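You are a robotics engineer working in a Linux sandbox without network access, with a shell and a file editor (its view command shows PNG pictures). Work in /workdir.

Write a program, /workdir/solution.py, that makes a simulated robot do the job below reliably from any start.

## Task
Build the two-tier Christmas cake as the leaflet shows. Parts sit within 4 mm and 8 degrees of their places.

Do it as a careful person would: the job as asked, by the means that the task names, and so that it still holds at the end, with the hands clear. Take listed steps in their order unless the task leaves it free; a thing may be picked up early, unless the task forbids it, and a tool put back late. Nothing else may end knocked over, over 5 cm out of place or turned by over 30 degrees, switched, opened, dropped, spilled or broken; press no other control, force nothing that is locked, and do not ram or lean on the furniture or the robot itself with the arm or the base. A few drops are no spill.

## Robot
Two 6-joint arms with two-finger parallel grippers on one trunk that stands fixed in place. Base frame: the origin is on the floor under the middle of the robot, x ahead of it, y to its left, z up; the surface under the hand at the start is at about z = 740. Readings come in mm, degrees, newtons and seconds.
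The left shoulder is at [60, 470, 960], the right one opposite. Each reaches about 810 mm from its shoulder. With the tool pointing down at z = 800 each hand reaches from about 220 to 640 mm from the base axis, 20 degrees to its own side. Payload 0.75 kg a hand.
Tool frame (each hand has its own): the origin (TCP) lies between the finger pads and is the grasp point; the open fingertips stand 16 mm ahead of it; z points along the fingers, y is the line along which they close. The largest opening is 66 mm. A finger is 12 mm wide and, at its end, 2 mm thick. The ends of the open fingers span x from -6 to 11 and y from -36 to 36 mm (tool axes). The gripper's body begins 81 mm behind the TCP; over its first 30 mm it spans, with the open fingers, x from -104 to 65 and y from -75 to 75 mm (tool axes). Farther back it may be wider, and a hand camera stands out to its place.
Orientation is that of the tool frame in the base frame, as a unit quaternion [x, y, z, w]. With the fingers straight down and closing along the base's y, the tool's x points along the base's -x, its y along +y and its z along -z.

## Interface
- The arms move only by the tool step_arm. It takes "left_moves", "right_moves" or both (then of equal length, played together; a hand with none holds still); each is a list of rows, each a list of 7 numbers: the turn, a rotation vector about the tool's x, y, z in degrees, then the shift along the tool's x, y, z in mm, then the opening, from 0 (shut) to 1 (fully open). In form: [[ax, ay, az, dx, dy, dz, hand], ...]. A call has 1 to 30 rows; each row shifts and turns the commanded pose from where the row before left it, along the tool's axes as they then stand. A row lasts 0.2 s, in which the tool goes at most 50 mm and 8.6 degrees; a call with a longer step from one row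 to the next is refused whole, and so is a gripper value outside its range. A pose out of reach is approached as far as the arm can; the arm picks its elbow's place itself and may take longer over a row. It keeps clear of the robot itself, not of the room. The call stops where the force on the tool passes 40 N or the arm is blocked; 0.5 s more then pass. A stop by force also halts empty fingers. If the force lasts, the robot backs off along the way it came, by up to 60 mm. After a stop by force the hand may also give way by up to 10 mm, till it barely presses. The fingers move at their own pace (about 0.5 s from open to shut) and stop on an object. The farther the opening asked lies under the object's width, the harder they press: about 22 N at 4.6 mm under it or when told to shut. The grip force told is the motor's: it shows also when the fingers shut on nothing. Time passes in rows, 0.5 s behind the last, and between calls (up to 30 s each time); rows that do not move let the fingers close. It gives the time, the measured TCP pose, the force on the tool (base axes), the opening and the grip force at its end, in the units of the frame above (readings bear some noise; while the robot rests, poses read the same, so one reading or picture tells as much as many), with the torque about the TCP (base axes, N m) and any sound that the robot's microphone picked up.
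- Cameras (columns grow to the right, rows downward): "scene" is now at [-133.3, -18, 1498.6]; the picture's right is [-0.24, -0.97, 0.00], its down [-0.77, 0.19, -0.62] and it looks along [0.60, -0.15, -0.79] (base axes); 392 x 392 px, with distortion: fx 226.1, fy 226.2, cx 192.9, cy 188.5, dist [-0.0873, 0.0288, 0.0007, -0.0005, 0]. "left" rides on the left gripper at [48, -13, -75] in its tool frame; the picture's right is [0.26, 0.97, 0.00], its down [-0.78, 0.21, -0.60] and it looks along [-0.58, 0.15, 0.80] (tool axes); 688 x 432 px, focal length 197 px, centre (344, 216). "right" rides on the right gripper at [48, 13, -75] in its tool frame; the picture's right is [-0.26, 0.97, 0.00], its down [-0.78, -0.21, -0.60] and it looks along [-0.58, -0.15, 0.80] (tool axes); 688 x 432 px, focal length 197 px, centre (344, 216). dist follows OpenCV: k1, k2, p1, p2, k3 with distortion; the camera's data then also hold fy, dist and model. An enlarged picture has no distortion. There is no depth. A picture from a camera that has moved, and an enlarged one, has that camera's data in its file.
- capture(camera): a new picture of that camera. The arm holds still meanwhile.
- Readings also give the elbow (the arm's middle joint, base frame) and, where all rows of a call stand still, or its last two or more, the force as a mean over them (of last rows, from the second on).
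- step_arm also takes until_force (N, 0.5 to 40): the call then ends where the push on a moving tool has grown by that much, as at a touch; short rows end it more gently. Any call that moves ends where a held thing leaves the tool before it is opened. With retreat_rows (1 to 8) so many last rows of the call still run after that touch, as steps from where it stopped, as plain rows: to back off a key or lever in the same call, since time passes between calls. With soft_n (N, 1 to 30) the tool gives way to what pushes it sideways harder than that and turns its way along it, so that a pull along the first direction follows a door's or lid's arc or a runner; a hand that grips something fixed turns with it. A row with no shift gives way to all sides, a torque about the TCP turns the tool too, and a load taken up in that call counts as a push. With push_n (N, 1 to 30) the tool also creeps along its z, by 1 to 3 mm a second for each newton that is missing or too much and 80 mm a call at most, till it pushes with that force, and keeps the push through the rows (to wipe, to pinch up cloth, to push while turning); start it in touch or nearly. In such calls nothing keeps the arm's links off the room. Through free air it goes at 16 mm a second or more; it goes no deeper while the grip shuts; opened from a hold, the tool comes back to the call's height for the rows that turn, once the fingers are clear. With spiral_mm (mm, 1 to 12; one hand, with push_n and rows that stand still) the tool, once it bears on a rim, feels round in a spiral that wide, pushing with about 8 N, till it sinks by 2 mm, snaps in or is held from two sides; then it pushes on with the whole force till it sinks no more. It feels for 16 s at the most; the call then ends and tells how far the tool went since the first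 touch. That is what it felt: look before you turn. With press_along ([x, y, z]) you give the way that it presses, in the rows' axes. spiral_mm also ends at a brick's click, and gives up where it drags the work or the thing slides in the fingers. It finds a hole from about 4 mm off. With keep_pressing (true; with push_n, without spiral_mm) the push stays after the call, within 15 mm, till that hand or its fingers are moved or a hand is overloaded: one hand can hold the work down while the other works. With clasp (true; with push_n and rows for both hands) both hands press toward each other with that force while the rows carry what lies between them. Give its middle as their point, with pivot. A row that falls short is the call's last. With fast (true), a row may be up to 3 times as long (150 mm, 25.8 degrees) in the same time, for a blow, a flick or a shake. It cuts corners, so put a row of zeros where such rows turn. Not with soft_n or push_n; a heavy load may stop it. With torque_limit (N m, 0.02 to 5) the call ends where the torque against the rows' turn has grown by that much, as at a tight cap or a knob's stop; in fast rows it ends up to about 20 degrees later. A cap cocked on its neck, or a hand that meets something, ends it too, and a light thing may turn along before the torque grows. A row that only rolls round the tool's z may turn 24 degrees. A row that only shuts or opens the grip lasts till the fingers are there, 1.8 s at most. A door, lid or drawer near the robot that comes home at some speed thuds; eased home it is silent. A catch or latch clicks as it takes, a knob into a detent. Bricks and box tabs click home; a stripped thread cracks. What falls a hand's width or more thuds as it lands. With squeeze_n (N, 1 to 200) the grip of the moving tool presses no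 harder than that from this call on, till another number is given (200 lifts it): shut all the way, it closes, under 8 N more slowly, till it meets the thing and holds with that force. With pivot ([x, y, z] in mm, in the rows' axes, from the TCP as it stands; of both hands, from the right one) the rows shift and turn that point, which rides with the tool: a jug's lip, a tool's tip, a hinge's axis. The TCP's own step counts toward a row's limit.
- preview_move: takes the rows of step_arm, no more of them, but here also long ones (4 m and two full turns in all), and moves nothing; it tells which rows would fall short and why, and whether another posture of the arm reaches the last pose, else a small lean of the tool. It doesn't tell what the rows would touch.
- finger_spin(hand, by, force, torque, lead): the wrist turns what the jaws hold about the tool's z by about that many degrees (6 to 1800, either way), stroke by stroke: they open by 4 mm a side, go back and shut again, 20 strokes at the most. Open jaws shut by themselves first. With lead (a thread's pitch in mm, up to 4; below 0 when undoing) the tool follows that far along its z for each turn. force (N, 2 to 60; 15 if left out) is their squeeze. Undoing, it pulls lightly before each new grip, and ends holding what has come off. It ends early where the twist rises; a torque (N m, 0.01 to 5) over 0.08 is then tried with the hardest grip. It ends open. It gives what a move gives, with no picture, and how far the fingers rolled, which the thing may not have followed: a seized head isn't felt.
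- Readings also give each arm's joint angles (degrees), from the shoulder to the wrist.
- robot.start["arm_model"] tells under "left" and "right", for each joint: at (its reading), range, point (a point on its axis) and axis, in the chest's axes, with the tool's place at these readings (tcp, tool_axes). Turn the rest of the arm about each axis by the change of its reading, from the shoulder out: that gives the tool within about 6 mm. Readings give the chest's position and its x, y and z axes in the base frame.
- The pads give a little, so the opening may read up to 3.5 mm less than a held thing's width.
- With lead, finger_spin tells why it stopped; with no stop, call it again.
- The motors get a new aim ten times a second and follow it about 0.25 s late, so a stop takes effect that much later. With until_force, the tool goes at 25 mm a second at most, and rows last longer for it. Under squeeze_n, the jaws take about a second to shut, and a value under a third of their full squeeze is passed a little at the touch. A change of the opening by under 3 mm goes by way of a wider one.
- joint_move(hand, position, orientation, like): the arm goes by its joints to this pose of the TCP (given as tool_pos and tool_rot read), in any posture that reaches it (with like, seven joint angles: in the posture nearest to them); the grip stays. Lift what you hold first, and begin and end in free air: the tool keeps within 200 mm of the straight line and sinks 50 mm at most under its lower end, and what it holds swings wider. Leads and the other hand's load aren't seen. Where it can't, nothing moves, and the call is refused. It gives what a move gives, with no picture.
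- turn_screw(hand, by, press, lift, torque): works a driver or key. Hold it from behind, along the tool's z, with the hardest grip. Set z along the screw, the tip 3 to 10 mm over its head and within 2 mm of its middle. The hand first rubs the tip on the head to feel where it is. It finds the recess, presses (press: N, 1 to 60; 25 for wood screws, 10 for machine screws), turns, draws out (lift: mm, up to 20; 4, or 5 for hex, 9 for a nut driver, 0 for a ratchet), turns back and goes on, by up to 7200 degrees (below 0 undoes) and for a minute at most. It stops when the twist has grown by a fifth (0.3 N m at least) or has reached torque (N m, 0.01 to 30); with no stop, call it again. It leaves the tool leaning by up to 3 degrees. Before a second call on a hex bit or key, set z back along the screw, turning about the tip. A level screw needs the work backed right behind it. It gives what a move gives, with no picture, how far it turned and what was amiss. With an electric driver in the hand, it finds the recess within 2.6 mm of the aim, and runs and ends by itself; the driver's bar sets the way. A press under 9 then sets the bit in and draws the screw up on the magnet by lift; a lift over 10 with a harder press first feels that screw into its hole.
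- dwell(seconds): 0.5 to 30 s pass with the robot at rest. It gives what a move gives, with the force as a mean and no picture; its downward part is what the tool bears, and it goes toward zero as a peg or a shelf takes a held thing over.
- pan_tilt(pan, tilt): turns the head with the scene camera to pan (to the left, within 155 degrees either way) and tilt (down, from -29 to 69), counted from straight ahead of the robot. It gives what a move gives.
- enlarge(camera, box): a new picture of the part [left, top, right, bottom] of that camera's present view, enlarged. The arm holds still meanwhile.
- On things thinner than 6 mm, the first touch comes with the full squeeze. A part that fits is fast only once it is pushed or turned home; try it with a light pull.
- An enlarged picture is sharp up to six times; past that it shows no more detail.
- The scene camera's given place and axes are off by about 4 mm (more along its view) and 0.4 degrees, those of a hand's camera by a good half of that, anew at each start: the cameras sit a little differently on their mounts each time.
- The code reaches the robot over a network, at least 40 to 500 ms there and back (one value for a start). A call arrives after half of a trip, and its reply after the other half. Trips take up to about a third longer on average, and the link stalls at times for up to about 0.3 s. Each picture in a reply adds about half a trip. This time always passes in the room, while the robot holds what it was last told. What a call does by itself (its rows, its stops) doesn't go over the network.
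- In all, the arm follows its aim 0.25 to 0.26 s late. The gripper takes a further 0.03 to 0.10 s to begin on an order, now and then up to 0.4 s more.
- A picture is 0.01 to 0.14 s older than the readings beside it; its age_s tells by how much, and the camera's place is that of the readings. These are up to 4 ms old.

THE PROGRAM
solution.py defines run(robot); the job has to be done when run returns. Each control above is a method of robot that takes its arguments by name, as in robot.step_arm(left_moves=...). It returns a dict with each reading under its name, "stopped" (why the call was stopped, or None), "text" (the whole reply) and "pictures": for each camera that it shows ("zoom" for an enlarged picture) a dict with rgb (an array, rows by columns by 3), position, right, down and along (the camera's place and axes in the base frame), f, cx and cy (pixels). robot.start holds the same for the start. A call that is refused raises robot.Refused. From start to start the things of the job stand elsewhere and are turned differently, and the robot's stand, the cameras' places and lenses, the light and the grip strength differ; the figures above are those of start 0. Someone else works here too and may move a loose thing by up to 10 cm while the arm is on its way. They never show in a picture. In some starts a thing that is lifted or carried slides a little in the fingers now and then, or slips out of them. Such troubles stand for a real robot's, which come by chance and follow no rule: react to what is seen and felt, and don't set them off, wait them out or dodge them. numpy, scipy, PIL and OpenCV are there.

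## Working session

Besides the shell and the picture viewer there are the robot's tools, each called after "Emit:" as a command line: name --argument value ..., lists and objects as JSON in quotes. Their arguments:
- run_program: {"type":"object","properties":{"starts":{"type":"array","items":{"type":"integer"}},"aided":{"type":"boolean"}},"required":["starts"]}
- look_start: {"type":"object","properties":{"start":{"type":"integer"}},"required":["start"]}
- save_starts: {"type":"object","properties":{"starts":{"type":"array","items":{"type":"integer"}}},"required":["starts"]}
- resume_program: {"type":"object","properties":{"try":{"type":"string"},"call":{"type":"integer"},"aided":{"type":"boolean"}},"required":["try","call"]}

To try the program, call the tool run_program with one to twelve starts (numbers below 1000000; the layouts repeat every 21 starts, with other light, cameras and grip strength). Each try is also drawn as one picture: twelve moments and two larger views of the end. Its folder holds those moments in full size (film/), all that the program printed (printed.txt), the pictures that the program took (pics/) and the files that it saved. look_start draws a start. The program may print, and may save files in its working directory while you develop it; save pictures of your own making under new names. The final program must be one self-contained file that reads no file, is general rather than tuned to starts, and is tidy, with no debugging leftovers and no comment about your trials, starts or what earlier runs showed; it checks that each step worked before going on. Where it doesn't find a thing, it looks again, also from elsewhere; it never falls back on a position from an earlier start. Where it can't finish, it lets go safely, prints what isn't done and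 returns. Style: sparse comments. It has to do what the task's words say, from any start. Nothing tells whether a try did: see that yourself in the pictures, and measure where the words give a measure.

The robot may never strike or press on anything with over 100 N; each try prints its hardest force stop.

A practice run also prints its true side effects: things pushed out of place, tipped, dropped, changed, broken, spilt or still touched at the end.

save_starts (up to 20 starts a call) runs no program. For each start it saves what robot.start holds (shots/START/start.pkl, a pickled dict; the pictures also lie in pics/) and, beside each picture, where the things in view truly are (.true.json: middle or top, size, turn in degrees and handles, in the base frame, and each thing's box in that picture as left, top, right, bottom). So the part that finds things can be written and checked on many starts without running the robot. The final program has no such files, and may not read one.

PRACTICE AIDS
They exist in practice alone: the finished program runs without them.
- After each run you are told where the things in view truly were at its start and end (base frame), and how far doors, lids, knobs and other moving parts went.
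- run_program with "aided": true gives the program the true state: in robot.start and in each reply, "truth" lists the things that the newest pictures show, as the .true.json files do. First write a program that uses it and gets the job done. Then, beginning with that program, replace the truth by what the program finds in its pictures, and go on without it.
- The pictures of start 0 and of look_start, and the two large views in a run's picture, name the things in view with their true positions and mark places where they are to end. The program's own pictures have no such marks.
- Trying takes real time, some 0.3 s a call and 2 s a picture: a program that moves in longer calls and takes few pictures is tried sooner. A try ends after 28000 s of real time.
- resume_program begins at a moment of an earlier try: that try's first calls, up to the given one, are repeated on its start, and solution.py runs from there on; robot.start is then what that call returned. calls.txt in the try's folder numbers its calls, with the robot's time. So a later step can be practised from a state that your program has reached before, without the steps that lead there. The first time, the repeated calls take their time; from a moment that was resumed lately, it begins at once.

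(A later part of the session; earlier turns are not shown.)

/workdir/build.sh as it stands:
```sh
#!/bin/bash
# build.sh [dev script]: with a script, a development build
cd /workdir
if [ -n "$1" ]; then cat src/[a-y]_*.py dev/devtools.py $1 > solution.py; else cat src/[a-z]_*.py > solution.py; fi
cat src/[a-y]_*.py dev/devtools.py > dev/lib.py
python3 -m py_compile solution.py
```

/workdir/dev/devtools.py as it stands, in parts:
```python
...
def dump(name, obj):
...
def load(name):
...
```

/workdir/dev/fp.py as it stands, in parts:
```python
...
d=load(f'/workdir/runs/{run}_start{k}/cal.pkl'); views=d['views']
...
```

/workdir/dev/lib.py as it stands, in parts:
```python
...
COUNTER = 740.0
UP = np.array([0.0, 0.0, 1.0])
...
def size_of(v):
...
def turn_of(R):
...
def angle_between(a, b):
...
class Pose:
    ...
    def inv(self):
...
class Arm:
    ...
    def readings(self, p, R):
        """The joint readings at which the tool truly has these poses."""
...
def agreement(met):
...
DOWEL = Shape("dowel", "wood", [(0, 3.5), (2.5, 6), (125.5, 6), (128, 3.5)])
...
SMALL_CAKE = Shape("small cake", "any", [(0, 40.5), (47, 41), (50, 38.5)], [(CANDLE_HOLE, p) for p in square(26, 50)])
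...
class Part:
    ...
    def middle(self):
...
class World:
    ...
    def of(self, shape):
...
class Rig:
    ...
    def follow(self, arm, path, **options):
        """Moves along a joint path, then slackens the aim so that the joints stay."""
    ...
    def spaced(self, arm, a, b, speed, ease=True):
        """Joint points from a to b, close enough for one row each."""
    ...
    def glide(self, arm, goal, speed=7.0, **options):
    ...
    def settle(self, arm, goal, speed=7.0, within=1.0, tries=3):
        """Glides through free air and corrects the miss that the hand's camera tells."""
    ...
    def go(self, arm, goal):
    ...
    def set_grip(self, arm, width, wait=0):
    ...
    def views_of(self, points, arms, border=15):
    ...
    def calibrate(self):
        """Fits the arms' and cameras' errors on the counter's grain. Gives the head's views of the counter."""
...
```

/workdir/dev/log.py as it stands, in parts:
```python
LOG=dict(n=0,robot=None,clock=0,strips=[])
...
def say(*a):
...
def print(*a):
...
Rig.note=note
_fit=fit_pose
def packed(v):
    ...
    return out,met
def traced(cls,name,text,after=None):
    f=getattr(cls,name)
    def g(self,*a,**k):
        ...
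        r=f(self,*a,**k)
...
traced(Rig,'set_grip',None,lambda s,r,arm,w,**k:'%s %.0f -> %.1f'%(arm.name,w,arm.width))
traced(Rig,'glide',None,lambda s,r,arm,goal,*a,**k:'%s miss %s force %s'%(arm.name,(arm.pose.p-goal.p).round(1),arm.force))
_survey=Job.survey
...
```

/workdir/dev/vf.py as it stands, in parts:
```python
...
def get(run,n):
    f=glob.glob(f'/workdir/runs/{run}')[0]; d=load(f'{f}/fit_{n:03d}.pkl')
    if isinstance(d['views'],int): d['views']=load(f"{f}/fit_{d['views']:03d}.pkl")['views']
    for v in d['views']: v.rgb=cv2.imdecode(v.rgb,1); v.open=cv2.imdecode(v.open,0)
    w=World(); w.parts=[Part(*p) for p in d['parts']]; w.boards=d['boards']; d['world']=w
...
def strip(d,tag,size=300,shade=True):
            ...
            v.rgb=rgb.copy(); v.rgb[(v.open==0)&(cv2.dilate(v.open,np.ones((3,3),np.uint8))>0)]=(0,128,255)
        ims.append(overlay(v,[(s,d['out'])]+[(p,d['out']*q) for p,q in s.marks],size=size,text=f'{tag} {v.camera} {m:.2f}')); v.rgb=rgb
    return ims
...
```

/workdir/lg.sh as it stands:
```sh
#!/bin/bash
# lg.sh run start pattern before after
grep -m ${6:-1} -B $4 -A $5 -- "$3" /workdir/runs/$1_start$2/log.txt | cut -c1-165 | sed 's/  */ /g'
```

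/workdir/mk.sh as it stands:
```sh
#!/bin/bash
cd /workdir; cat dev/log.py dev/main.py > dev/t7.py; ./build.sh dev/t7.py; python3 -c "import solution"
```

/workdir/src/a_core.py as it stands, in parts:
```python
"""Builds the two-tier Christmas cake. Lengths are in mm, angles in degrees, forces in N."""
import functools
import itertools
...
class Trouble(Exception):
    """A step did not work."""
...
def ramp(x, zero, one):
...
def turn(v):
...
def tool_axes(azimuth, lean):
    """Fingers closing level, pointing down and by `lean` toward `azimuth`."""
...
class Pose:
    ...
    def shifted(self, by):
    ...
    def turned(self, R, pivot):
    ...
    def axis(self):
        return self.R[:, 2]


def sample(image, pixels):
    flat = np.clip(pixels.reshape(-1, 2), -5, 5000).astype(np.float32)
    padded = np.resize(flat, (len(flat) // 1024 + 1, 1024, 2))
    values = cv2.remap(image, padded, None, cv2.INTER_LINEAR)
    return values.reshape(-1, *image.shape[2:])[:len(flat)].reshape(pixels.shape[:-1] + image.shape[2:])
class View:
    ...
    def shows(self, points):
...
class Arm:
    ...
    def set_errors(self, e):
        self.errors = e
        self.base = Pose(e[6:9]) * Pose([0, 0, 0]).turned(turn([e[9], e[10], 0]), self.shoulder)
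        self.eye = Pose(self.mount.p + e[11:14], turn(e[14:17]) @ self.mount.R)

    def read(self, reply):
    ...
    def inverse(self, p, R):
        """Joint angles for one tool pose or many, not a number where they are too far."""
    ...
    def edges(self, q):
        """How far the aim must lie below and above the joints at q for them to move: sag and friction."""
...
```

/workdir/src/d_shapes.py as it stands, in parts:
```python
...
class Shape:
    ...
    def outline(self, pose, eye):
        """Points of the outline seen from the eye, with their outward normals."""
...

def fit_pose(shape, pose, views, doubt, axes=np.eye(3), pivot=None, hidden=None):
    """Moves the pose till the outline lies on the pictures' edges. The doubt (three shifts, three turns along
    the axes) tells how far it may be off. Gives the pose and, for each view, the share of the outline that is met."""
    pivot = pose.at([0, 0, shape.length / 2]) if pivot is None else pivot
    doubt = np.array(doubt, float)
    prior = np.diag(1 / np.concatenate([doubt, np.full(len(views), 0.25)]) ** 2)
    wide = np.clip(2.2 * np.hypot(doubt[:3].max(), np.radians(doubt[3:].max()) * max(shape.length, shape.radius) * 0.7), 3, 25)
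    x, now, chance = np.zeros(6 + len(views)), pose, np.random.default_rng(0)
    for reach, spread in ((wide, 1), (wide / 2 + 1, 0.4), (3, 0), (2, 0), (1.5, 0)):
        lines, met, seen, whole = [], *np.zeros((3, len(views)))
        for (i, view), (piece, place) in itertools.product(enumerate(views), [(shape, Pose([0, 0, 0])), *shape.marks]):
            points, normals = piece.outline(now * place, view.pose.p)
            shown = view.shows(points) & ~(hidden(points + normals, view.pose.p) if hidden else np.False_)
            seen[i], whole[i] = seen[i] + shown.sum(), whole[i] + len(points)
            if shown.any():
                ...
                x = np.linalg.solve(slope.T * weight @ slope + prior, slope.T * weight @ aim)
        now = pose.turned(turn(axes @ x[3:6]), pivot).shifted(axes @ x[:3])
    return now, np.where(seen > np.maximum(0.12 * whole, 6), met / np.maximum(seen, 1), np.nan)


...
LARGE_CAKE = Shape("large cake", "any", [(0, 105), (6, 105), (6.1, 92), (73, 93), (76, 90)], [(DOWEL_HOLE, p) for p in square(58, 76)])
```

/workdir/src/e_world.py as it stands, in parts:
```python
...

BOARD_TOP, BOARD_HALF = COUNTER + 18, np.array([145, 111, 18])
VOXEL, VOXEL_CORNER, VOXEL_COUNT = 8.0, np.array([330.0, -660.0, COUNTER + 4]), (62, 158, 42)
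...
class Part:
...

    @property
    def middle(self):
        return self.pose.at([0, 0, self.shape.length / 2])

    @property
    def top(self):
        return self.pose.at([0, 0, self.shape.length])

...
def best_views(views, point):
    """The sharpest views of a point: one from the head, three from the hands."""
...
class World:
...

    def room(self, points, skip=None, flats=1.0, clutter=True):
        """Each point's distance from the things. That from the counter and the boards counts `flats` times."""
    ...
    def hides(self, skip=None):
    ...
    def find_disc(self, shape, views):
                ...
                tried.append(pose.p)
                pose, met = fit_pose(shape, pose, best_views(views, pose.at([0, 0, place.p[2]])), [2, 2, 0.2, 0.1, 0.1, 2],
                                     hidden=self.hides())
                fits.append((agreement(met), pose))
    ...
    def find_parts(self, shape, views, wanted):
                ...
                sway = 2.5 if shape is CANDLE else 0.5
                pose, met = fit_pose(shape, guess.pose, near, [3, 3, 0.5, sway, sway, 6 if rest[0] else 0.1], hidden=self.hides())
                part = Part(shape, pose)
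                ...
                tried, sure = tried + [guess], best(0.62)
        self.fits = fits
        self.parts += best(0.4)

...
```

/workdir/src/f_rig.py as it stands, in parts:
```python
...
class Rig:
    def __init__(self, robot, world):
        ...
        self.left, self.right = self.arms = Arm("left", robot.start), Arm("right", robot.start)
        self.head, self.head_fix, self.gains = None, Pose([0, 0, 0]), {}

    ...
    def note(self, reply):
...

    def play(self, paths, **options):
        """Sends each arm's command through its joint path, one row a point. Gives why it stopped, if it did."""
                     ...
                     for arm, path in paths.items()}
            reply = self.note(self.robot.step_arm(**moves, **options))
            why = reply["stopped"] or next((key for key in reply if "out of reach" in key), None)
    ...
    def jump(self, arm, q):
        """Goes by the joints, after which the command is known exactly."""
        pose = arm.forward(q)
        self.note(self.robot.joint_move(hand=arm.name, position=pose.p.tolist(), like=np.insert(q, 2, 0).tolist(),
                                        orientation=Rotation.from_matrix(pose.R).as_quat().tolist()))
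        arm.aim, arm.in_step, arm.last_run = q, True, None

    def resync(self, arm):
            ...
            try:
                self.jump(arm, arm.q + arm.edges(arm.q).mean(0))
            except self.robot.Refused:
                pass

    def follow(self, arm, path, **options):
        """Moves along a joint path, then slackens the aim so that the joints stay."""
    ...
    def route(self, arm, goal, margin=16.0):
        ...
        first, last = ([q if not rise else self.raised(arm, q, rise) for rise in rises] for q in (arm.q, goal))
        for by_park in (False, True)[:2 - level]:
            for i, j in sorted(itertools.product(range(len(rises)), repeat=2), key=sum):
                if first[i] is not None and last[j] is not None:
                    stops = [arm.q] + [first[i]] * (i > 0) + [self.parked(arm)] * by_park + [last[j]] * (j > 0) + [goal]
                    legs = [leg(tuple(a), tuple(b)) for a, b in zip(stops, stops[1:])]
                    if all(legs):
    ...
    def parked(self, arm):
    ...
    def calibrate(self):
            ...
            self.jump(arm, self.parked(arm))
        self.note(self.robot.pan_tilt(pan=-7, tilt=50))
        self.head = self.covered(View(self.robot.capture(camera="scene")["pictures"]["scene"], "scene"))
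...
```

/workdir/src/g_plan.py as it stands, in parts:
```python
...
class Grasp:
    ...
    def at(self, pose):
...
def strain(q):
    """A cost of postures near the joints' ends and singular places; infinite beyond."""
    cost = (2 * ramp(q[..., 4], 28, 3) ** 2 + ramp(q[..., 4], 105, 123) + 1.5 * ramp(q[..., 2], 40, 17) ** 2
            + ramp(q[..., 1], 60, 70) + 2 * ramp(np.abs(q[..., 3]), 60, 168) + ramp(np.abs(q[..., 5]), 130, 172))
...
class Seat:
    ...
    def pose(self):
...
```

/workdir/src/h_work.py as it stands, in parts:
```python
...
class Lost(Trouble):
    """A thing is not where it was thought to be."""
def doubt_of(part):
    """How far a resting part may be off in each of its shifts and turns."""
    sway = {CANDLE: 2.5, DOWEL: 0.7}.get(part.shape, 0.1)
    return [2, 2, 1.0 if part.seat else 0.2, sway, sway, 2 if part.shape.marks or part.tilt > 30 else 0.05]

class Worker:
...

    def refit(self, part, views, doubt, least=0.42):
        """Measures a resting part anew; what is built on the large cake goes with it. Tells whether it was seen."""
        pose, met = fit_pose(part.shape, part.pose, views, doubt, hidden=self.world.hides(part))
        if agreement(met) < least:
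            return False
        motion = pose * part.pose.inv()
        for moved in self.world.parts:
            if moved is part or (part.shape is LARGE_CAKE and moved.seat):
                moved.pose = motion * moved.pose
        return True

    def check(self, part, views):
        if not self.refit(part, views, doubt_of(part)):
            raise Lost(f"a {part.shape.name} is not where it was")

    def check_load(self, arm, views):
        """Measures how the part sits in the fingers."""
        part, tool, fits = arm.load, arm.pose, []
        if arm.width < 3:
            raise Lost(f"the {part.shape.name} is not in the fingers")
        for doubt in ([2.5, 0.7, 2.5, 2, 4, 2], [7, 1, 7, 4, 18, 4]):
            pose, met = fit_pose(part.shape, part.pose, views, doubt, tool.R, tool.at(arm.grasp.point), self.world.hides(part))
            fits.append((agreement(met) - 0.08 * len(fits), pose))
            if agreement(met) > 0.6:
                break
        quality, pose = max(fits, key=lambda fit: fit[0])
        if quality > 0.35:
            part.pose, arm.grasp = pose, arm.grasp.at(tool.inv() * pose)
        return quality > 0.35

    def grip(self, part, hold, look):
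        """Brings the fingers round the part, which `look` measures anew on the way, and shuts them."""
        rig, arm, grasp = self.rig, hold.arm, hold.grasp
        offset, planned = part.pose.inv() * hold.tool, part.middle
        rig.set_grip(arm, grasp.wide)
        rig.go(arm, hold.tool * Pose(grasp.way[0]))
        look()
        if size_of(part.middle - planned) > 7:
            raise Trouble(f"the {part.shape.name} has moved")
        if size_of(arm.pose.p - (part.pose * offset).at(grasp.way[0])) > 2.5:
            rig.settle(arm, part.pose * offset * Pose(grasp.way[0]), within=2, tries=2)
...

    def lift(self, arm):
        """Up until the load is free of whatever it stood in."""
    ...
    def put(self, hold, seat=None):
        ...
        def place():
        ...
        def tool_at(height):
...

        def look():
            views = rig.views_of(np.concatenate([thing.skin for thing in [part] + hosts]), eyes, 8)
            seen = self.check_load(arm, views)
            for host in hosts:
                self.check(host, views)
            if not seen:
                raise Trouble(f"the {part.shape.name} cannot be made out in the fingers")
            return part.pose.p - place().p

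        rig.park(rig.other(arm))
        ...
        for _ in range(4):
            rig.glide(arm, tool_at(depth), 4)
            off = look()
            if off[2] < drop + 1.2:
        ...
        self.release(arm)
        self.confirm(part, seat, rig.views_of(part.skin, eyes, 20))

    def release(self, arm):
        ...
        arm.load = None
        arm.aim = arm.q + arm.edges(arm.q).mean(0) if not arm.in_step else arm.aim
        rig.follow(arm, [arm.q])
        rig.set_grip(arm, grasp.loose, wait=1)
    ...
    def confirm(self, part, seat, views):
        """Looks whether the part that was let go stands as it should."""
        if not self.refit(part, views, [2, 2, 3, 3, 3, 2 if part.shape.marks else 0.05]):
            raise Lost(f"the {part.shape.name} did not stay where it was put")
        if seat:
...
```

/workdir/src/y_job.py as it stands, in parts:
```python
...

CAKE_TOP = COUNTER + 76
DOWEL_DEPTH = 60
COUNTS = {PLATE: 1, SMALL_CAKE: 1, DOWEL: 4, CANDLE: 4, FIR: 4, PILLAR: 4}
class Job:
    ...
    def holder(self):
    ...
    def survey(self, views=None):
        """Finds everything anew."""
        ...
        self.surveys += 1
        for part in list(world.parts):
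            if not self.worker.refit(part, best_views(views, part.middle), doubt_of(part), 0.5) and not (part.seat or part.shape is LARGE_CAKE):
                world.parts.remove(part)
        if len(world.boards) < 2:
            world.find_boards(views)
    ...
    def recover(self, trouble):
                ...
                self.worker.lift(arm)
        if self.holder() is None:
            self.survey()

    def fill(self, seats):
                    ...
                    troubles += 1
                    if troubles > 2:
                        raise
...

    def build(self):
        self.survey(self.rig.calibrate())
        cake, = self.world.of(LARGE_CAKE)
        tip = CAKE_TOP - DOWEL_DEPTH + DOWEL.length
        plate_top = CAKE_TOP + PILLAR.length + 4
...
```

View /workdir/pics/a.png

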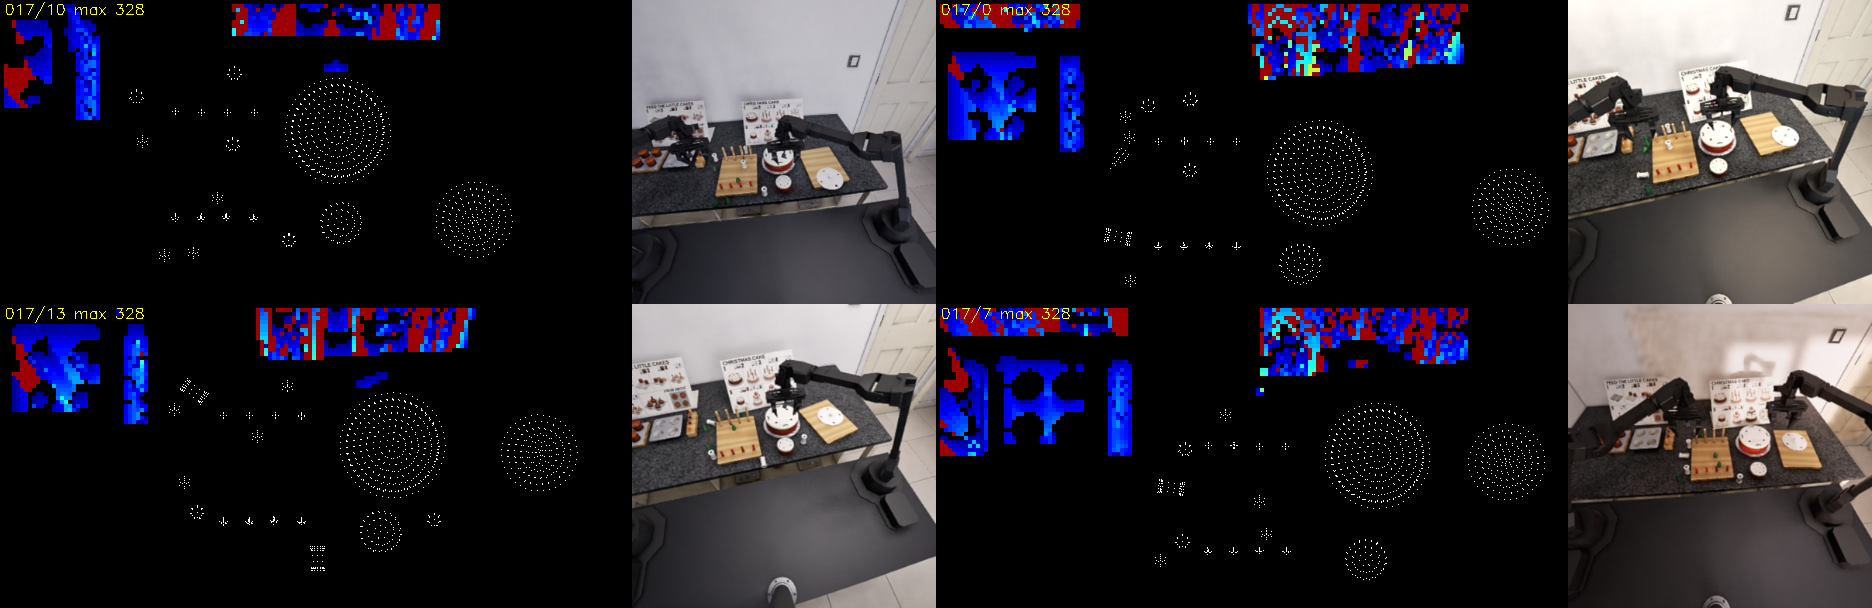

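```bash
cd /workdir; python3 - <<'E'
import re
def sub(f,a,b,n=1):
    s=open(f).read(); assert s.count(a)>=1,(f,a); open(f,'w').write(s.replace(a,b) if n==0 else s.replace(a,b,n))
f='src/d_shapes.py'
sub(f,'''def fit_pose(shape, pose, views, doubt, axes=np.eye(3), pivot=None, hidden=None):
    """Moves the pose till the outline lies on the pictures' edges. The doubt (three shifts, three turns along
    the axes) tells how far it may be off. Gives the pose and, for each view, the share of the outline that is met."""
    pivot = pose.at([0, 0, shape.length / 2]) if pivot is None else pivot
    doubt = np.array(doubt, float)
    prior = np.diag(1 / np.concatenate([doubt, np.full(len(views), 0.25)]) ** 2)
    wide = np.clip(2.2 * np.hypot(doubt[:3].max(), np.radians(doubt[3:].max()) * max(shape.length, shape.radius) * 0.7), 3, 25)
    x, now, chance = np.zeros(6 + len(views)), pose, np.random.default_rng(0)
''','''def fit_motion(bodies, views, doubt, pivot, axes=np.eye(3)):
    """Moves bodies (shape, pose, what hides it) as one till their outlines lie on the pictures' edges. The doubt (three
    shifts, three turns) tells how far they may be off. Gives the motion and, for each view, the share of outline met."""
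    pieces = [(piece, pose * place, hidden) for shape, pose, hidden in bodies for piece, place in [(shape, STILL), *shape.marks]]
    doubt, span = np.array(doubt, float), max(max(shape.length, shape.radius) for shape, _, _ in bodies)
    prior = np.diag(1 / np.concatenate([doubt, np.full(len(views), 0.25)]) ** 2)
    wide = np.clip(2.2 * np.hypot(doubt[:3].max(), np.radians(doubt[3:].max()) * span * 0.7), 3, 25)
    x, motion, chance = np.zeros(6 + len(views)), STILL, np.random.default_rng(0)
''')
sub(f,'''        for (i, view), (piece, place) in itertools.product(enumerate(views), [(shape, Pose([0, 0, 0])), *shape.marks]):
            points, normals = piece.outline(now * place, view.pose.p)
            shown = view.shows(points) & ~(hidden(points + normals, view.pose.p) if hidden else np.False_)
''','''        for (i, view), (piece, pose, hidden) in itertools.product(enumerate(views), pieces):
            points, normals = piece.outline(motion * pose, view.pose.p)
            shown = view.shows(points) & ~hidden(points + normals, view.pose.p)
''')
sub(f,'''        now = pose.turned(turn(axes @ x[3:6]), pivot).shifted(axes @ x[:3])
    return now, np.where(seen > np.maximum(0.12 * whole, 6), met / np.maximum(seen, 1), np.nan)
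''','''        motion = STILL.turned(turn(axes @ x[3:6]), pivot).shifted(axes @ x[:3])
    return motion, np.where(seen > np.clip(0.12 * whole, 6, 14), met / np.maximum(seen, 1), np.nan)


def fit_pose(shape, pose, views, doubt, hidden, pivot=None, axes=np.eye(3)):
    pivot = pose.at([0, 0, shape.length / 2]) if pivot is None else pivot
    motion, met = fit_motion([(shape, pose, hidden)], views, doubt, pivot, axes)
    return motion * pose, met
''')
f='src/a_core.py'
sub(f,'''        return self.R[:, 2]


def sample''','''        return self.R[:, 2]


STILL = Pose([0, 0, 0])


def sample''')
sub(f,"Pose(e[6:9]) * Pose([0, 0, 0]).turned","Pose(e[6:9]) * STILL.turned")
f='src/e_world.py'
sub(f,"        self.fits = fits\n","")
sub(f,'''[2, 2, 0.2, 0.1, 0.1, 2],
                                     hidden=self.hides())''','''[2, 2, 0.2, 0.1, 0.1, 2],
                                     self.hides())''')
sub(f,"0.1], hidden=self.hides())","0.1], self.hides())")
sub(f,'''    def room(self, points''','''    @property
    def stack(self):
        """The large cake and what is built on it."""
        return [part for part in self.parts if part.seat or part.shape is LARGE_CAKE]

    def room(self, points''')
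f='src/f_rig.py'
sub(f,"None, Pose([0, 0, 0]), {}","None, STILL, {}")
sub(f,'''        for by_park in (False, True)[:2 - level]:
            for i, j in sorted(itertools.product(range(len(rises)), repeat=2), key=sum):
                if first[i] is not None and last[j] is not None:
                    stops = [arm.q] + [first[i]] * (i > 0) + [self.parked(arm)] * by_park + [last[j]] * (j > 0) + [goal]
''','''        inner = arm.inverse(np.array([370, -250 * arm.side, 1080]), tool_axes(35 * arm.side, 15))
        for via in [[]] if level else [[], [inner], [self.parked(arm)]]:
            for i, j in sorted(itertools.product(range(len(rises)), repeat=2), key=sum):
                if first[i] is not None and last[j] is not None:
                    stops = [arm.q] + [first[i]] * (i > 0) + via + [last[j]] * (j > 0) + [goal]
''')
sub(f,'''    def play(self, paths, **options):''','''    def call(self, control, **arguments):
        try:
            return self.note(getattr(self.robot, control)(**arguments))
        except self.robot.Refused as refusal:
            for arm in self.arms:
                arm.aim, arm.in_step, arm.last_run = arm.q, False, None
            raise Trouble(f"a move was refused: {refusal}")

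    def play(self, paths, **options):''')
sub(f,"reply = self.note(self.robot.step_arm(**moves, **options))",'reply = self.call("step_arm", **moves, **options)')
sub(f,'''        self.note(self.robot.joint_move(hand=arm.name, position=pose.p.tolist(), like=np.insert(q, 2, 0).tolist(),
                                        orientation=Rotation.from_matrix(pose.R).as_quat().tolist()))
''','''        self.call("joint_move", hand=arm.name, position=pose.p.tolist(), like=np.insert(q, 2, 0).tolist(),
                  orientation=Rotation.from_matrix(pose.R).as_quat().tolist())
''')
sub(f,'''            try:
                self.jump(arm, arm.q + arm.edges(arm.q).mean(0))
            except self.robot.Refused:
                pass
''','''            with contextlib.suppress(Trouble):
                self.jump(arm, arm.q + arm.edges(arm.q).mean(0))
''')
sub(f,'self.note(self.robot.pan_tilt(pan=-7, tilt=50))','self.call("pan_tilt", pan=-7, tilt=50)')
sub('src/a_core.py',"import functools","import contextlib\nimport functools")
f='src/g_plan.py'
sub(f,"+ 1.5 * ramp(q[..., 2], 40, 17) ** 2","+ 8 * ramp(q[..., 2], 42, 17) ** 3")
E
./lg.sh 017 0 "trying" 9 0; grep -n "arm_model" -r dev/*.py | head -3; python3 - <<'E'
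import pickle
s=pickle.load(open('/workdir/shots/0/start.pkl','rb')); print(s['arm_model']['right']['range'])
E
```

```text
[ 394] fit 49 dowel (held) [ 434.5 -199.2 824.8] d [-0.3 0.5 1.6] rot [-0.1 -0.1 -0. ] tilt 0.3 met [0.86 0.86 0.9 ]
[ 394] fit 50 large cake [ 479.9 -163.2 739.7] d [ 0.4 -0.5 -0. ] rot [ 0. -0. 0.3] tilt 0.0 met [0.64 0.7 0.61]
[ 398] glide left miss [-1.4 -0.7 2.7] force [-5.7 10.5 -1.3]
[ 400] glide left miss [-0.7 -1.1 1.6] force [-4.4 8.1 -1.6]
[ 400] fit 51 dowel (held) [ 437.1 -202.5 822.2] d [ 0. -0.3 0.2] rot [-0. 0. 0.] tilt 0.3 met [0.86 0.86 0.82]
[ 400] fit 52 large cake [ 479.8 -163.2 739.7] d [-0. -0. -0.] rot [ 0. -0. 0.1] tilt 0.0 met [0.62 0.67 0.58]
[ 406] glide left miss [ -2.8 0.6 -18.5] force [-1.8 2.2 -4.2]
[ 406] fit 53 dowel (held) [ 436.5 -202.7 790. ] d [ 3. -4.9 0.1] rot [-2.7 -1.6 -0. ] tilt 1.6 met [0.85 0.9 0.78]
[ 406] fit 54 large cake [ 480. -163.1 739.7] d [ 0.2 0.1 -0. ] rot [ 0. -0. -0.2] tilt 0.0 met [0.69 0.66 0.43]
[ 406] trying again: the left arm cannot reach a place
dev/lib.py:206:        self.shoulder = np.array(start["arm_model"][name]["point"][1]) + np.round(start["chest position"])
[[-175.0, 175.0], [-104.0, 70.0], [0.0, 0.0], [2.0, 178.0], [-175.0, 175.0], [-105.0, 126.0], [-175.0, 175.0]]
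```

```bash
cd /workdir; python3 - <<'E'
def sub(f,a,b,n=1):
    s=open(f).read(); assert s.count(a)>=1,(f,a); open(f,'w').write(s.replace(a,b) if n==0 else s.replace(a,b,n))
f='src/h_work.py'
s=open(f).read()
a=s.index('    def refit('); b=s.index('    def lift(')
s=s[:a]+'''    def refit(self, part, views, doubt, least=0.42):
        """Measures a resting part anew. Tells whether it was seen."""
        pose, met = fit_pose(part.shape, part.pose, views, doubt, self.world.hides(part))
        if agreement(met) >= least:
            part.pose = pose
        return agreement(met) >= least

    def check(self, part, views):
        if not self.refit(part, views, doubt_of(part), 0.36):
            raise Lost(f"a {part.shape.name} is not where it was")

    def check_stack(self, views, target):
        """Follows the large cake with what is on it, then aligns the hands' views on it."""
        stack = self.world.stack

        def fit(views, doubt, pivot):
            bodies = [(part.shape, part.pose, self.world.hides(part)) for part in stack if part.shape.marks or part.shape is DOWEL]
            motion, met = fit_motion(bodies, views, doubt, pivot)
            return motion if agreement(met) > 0.42 else None

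        cake, head = stack[0], [view for view in views if view.camera == "scene"]
        motion = fit(head, doubt_of(cake), cake.middle) or fit(views, [4, 4, 0.5, 0.1, 0.1, 3], cake.middle)
        if motion is None:
            raise Lost("the large cake is not where it was")
        for part in stack:
            part.pose = motion * part.pose
        for view in views:
            if view not in head:
                view.pose = (fit([view], [1.5, 1.5, 1.5, 0.3, 0.3, 0.3], target) or STILL).inv() * view.pose

    def check_load(self, arm, views, least=0.35):
        """Measures how the part sits in the fingers. Tells whether it was seen."""
        part, tool, fits = arm.load, arm.pose, []
        if arm.width < 3:
            raise Lost(f"the {part.shape.name} is not in the fingers")
        for doubt in ([2.5, 1.2, 2.5, 2, 4, 2], [7, 2, 7, 4, 18, 4]):
            pose, met = fit_pose(part.shape, part.pose, views, doubt, self.world.hides(part), tool.at(arm.grasp.point), tool.R)
            fits.append((agreement(met) - 0.1 * len(fits), pose))
            if agreement(met) > (0.5 if part.shape.colour == "white" else 0.62):
                break
        quality, pose = max(fits, key=lambda fit: fit[0])
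        if quality > least:
            part.pose, arm.grasp = pose, arm.grasp.at(tool.inv() * pose)
        return quality > least

    def grip(self, part, hold, look):
        """Brings the fingers round the part, which `look` measures anew on the way, and shuts them."""
        rig, arm, grasp = self.rig, hold.arm, hold.grasp
        offset, planned = part.pose.inv() * hold.tool, part.middle
        rig.set_grip(arm, grasp.wide)
        rig.go(arm, hold.tool * Pose(grasp.way[0]))
        look()
        if size_of(part.middle - planned) > 7:
            raise Trouble(f"the {part.shape.name} has moved")
        if size_of(arm.pose.p - (part.pose * offset).at(grasp.way[0])) > 2.5:
            rig.settle(arm, part.pose * offset * Pose(grasp.way[0]), within=2, tries=2)
        trail = [arm.pose]
        try:
            for way in grasp.way[1:]:
                rig.settle(arm, part.pose * offset * Pose(way), within=2, tries=2)
                trail.append(arm.pose)
                look()
            for _ in range(1 if part.shape is SMALL_CAKE else 3):
                rig.settle(arm, part.pose * offset, tries=1)
                look()
                if size_of(arm.pose.p - (part.pose * offset).p) < 1.6:
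                    break
            rig.set_grip(arm, 0, wait=2)
            if not -7 < arm.width - grasp.width < 7:
                raise Lost(f"the fingers missed the {part.shape.name}")
        except Trouble:
            rig.set_grip(arm, grasp.wide, wait=1)
            for pose in reversed(trail):
                rig.follow(arm, rig.spaced(arm, arm.q, arm.readings(pose.p, pose.R), 7))
            raise

'''+s[b:]
s=s.replace('''        def look():
            views = rig.views_of(np.concatenate([thing.skin for thing in [part] + hosts]), eyes, 8)
            seen = self.check_load(arm, views)
            for host in hosts:
                self.check(host, views)
            if not seen:
                raise Trouble(f"the {part.shape.name} cannot be made out in the fingers")
            return part.pose.p - place().p
''','''        def pictures():
            if not seat:
                return rig.views_of(part.skin, eyes)
            skin = np.concatenate([thing.skin for thing in [part] + self.world.stack])
            views = rig.views_of(skin[skin[:, 2] > CAKE_TOP - 8], eyes, 6)
            self.check_stack(views, place().p + UP * entry)
            return views

        def look(engaged=False):
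            views = pictures()
            if not self.check_load(arm, views, 0.55 if engaged else 0.35) and not engaged:
                raise Trouble(f"the {part.shape.name} cannot be made out in the fingers")
            for host in hosts:
                if host.seat and not engaged:
                    self.refit(host, views, doubt_of(host), 0.5)
            return part.pose.p - place().p
''')
s=s.replace('''            rig.glide(arm, tool_at(depth), 4)
            off = look()''','''            rig.glide(arm, tool_at(depth), 4)
            off = look(engaged=True)''')
s=s.replace("self.confirm(part, seat, rig.views_of(part.skin, eyes, 20))","self.confirm(part, seat, pictures())")
s=s.replace("        arm.aim = arm.q + arm.edges(arm.q).mean(0) if not arm.in_step else arm.aim\n","")
s=s.replace('''        if not self.refit(part, views, [2, 2, 3, 3, 3, 2 if part.shape.marks else 0.05]):
''','''        faint = part.shape.colour == "white"
        if not self.refit(part, views, [2, 2, 0.7 if faint else 3, 3, 3, 2 if part.shape.marks else 0.05], 0.3 if faint else 0.4):
''')
s=s.replace('''    return [2, 2, 1.0 if part.seat else 0.2,''','''    return [2, 2, 0.6 if part.seat else 0.2,''')
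open(f,'w').write(s)
sub('src/e_world.py','BOARD_TOP, BOARD_HALF = COUNTER + 18, np.array([145, 111, 18])','BOARD_TOP, BOARD_HALF, CAKE_TOP = COUNTER + 18, np.array([145, 111, 18]), COUNTER + 76')
f='src/y_job.py'
sub(f,"CAKE_TOP = COUNTER + 76\n","")
sub(f,'''        for part in list(world.parts):
            if not self.worker.refit(part, best_views(views, part.middle), doubt_of(part), 0.5) and not (part.seat or part.shape is LARGE_CAKE):
                world.parts.remove(part)
''','''        if world.parts:
            self.worker.check_stack(best_views(views, world.stack[0].top), world.stack[0].top)
        world.parts = [part for part in world.parts if part in world.stack
                       or self.worker.refit(part, best_views(views, part.middle), doubt_of(part), 0.5)]
''')
sub(f,'''        if self.holder() is None:
            self.survey()
''','''        if self.holder() is None and isinstance(trouble, Lost):
            self.survey()
''')
sub(f,"if troubles > 2:","if troubles > 3:")
f='dev/log.py'
s=open(f).read()
a=s.index('_fit=fit_pose'); b=s.index('def traced')
s=s[:a]+'''_fit=fit_motion
def packed(v):
    o=object.__new__(View); o.__dict__.update(v.__dict__); o.rgb=cv2.imencode('.jpg',v.rgb,[1,93])[1]; o.open=cv2.imencode('.png',v.open)[1]; return o
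def fit_motion(bodies,views,doubt,pivot,axes=np.eye(3)):
    motion,met=_fit(bodies,views,doubt,pivot,axes)
    if LOG.get('on'):
        LOG['n']+=1; n=LOG['n']; shape,pose,_=bodies[0]; out=motion*pose
        if shape is LARGE_CAKE: say('   st %d'%n,[v.camera[0] for v in views],'d',(motion.at(pivot)-pivot).round(1),'yaw %.1f'%turn_of(motion.R)[2],'met',met)
        else: say('   fit %d %s%s'%(n,shape.name,' (held)' if axes[2,2]!=1 else ''),out.p.round(1),'d',(out.p-pose.p).round(1),'rot',turn_of(motion.R).round(1),'tilt %.1f'%angle_between(out.axis,UP),'met',met)
        for v in views:
            if not hasattr(v,'vid'):
                v.vid=LOG['v']=LOG.get('v',0)+1; dump('view_%04d.pkl'%v.vid,packed(v))
        w=LOG['world']
        dump('fit_%04d.pkl'%n,dict(shape=shape,pose=pose,out=out,doubt=doubt,axes=axes,pivot=pivot,met=met,views=[(v.vid,v.pose) for v in views],
             bodies=[(s,motion*p) for s,p,_ in bodies],parts=[(p.shape,p.pose) for p in w.parts if p.pose is not pose],boards=w.boards))
    return motion,met
_call=Rig.call
def call(self,control,**a):
    return _call(self,control,**a)
'''+s[b:]
s=s.replace("'%s miss %s force %s'%(arm.name,(arm.pose.p-goal.p).round(1),arm.force))","'%s miss %s force %s q2 %.0f q4 %.0f'%(arm.name,(arm.pose.p-goal.p).round(1),arm.force,arm.q[2],arm.q[4]))")
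open(f,'w').write(s)
f='dev/vf.py'
s=open(f).read()
s=s.replace("fit_{n:03d}.pkl')","fit_{n:04d}.pkl')").replace('''    if isinstance(d['views'],int): d['views']=load(f"{f}/fit_{d['views']:03d}.pkl")['views']
''','''    vs=d['views']; d['views']=[load(f'{f}/view_{i:04d}.pkl') for i,_ in vs]
    for v,(_,p) in zip(d['views'],vs): v.pose=p
''').replace("[(s,d['out'])]+[(p,d['out']*q) for p,q in s.marks]","[x for s,o in d['bodies'] for x in [(s,o)]+[(p,o*q) for p,q in s.marks]]")
open(f,'w').write(s)
E
cat dev/fp.py | head -12; ./mk.sh; ls runs/017_start0 | head -8; head -5 runs/017_start0/calls.txt; du -sh runs; df -h /workdir | tail -1
```

```text
from lib import *
from tr import truth
import sys
k=int(sys.argv[1]); run=sys.argv[2] if len(sys.argv)>2 else '014'
d=load(f'/workdir/runs/{run}_start{k}/cal.pkl'); views=d['views']
w=World(); t=time.time()
def tick(s):
    global t; print(s,'%.1fs'%(time.time()-t),end='; '); t=time.time()
w.find_boards(views); tick('boards')
for s in (LARGE_CAKE,PLATE,SMALL_CAKE): w.find_disc(s,views); tick(s.name)
Q=[]
for s in (DOWEL,CANDLE,FIR,PILLAR):
calls.txt
film
film.png
fit_001.pkl
fit_002.pkl
fit_003.pkl
fit_004.pkl
fit_005.pkl
1 2.5 s joint_move
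2 5.2 s joint_move
3 6.7 s pan_tilt
4 7.1 s capture
5 7.8 s enlarge
1.2G	runs
/dev/vda        252G  2.7G   79G   4% /
```

```bash
cd /workdir; cat > dev/main.py <<'E'
class Counted:
    def __init__(self,robot): self.r=robot; self.start=robot.start; self.Refused=robot.Refused
    def __getattr__(self,name):
        def f(**a):
            LOG['calls']=LOG.get('calls',0)+1
            return getattr(self.r,name)(**a)
        return f
def checkpoint(job):
    rig=job.rig; n=LOG['calls']; say('CHECKPOINT',n,'seated',len(job.world.stack)-1)
    dump('ck_%04d.pkl'%n,dict(parts=[(p.shape,p.pose,bool(p.seat)) for p in job.world.parts],boards=job.world.boards,clutter=None if job.world.clutter is None else np.minimum(job.world.clutter,100).astype(np.int8),
        arms=[{k:v for k,v in a.__dict__.items() if k not in('load','grasp','last_run')} for a in rig.arms],head=packed(rig.head),fix=rig.head_fix,gains=rig.gains,calls=n))
_advance=Job.advance
def advance(self,seat):
    if LOG.get('resumed'):
        for p in self.world.parts:
            if p.seat is True and p.shape is seat.shape and size_of(p.pose.p-seat.pose.p)<8: p.seat,seat.part=seat,p; return
    if self.holder() is None: checkpoint(self)
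    _advance(self,seat)
Job.advance=advance
def run(robot):
    if STATE:
        import base64,zlib
        open('state.pkl','wb').write(zlib.decompress(base64.b64decode(STATE[0]))); d=load('state.pkl')
        robot=Counted(robot); robot.start={**STATE[1],**robot.start}
        job=Job(robot); w=job.world; rig=job.rig
        for s,pose,seated in d['parts']: w.parts.append(Part(s,pose)); w.parts[-1].seat=seated or None
        w.boards=d['boards']; w.clutter=None if d['clutter'] is None else d['clutter'].astype(float)
        for a,x in zip(rig.arms,d['arms']): a.__dict__.update(x)
        rig.head=d['head']; rig.head.rgb=cv2.imdecode(rig.head.rgb,1); rig.head_fix=d['fix']; rig.gains=d['gains']
        LOG.update(calls=d['calls'],on=True,world=w,resumed=True); job.prepare=lambda:None; job.surveys=1
    else: job=Job(Counted(robot))
    try: job.build()
    except Trouble as t: print('GAVE UP',t)
    print('seated',sum(bool(p.seat) for p in job.world.parts))
    say('end',[(p.shape.name,p.middle.round(1).tolist()) for p in job.world.stack])
E
cat > mk.sh <<'E'
#!/bin/bash
# mk.sh [checkpoint file]
cd /workdir; cat dev/log.py dev/main.py > dev/t7.py
python3 - $1 >> dev/t7.py <<'P'
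import sys,zlib,base64,pickle,json
if len(sys.argv)>1:
    s=pickle.load(open('/workdir/shots/0/start.pkl','rb'))
    print('STATE=(%r,%r)'%(base64.b64encode(zlib.compress(open(sys.argv[1],'rb').read())).decode(),json.loads(json.dumps({k:s[k] for k in('arm_model','chest position')}))))
else: print('STATE=None')
P
./build.sh dev/t7.py; python3 -c "import solution"
E
python3 - <<'E'
def sub(f,a,b,n=1):
    s=open(f).read(); assert s.count(a)>=1,(f,a); open(f,'w').write(s.replace(a,b) if n==0 else s.replace(a,b,n))
f='/workdir/src/y_job.py'
sub(f,'''    def build(self):
        self.survey(self.rig.calibrate())
        cake, = self.world.of(LARGE_CAKE)
''','''    def prepare(self):
        self.survey(self.rig.calibrate())

    def build(self):
        self.prepare()
        cake = self.world.stack[0]
''')
E
./mk.sh
```

```text
(no output)
```

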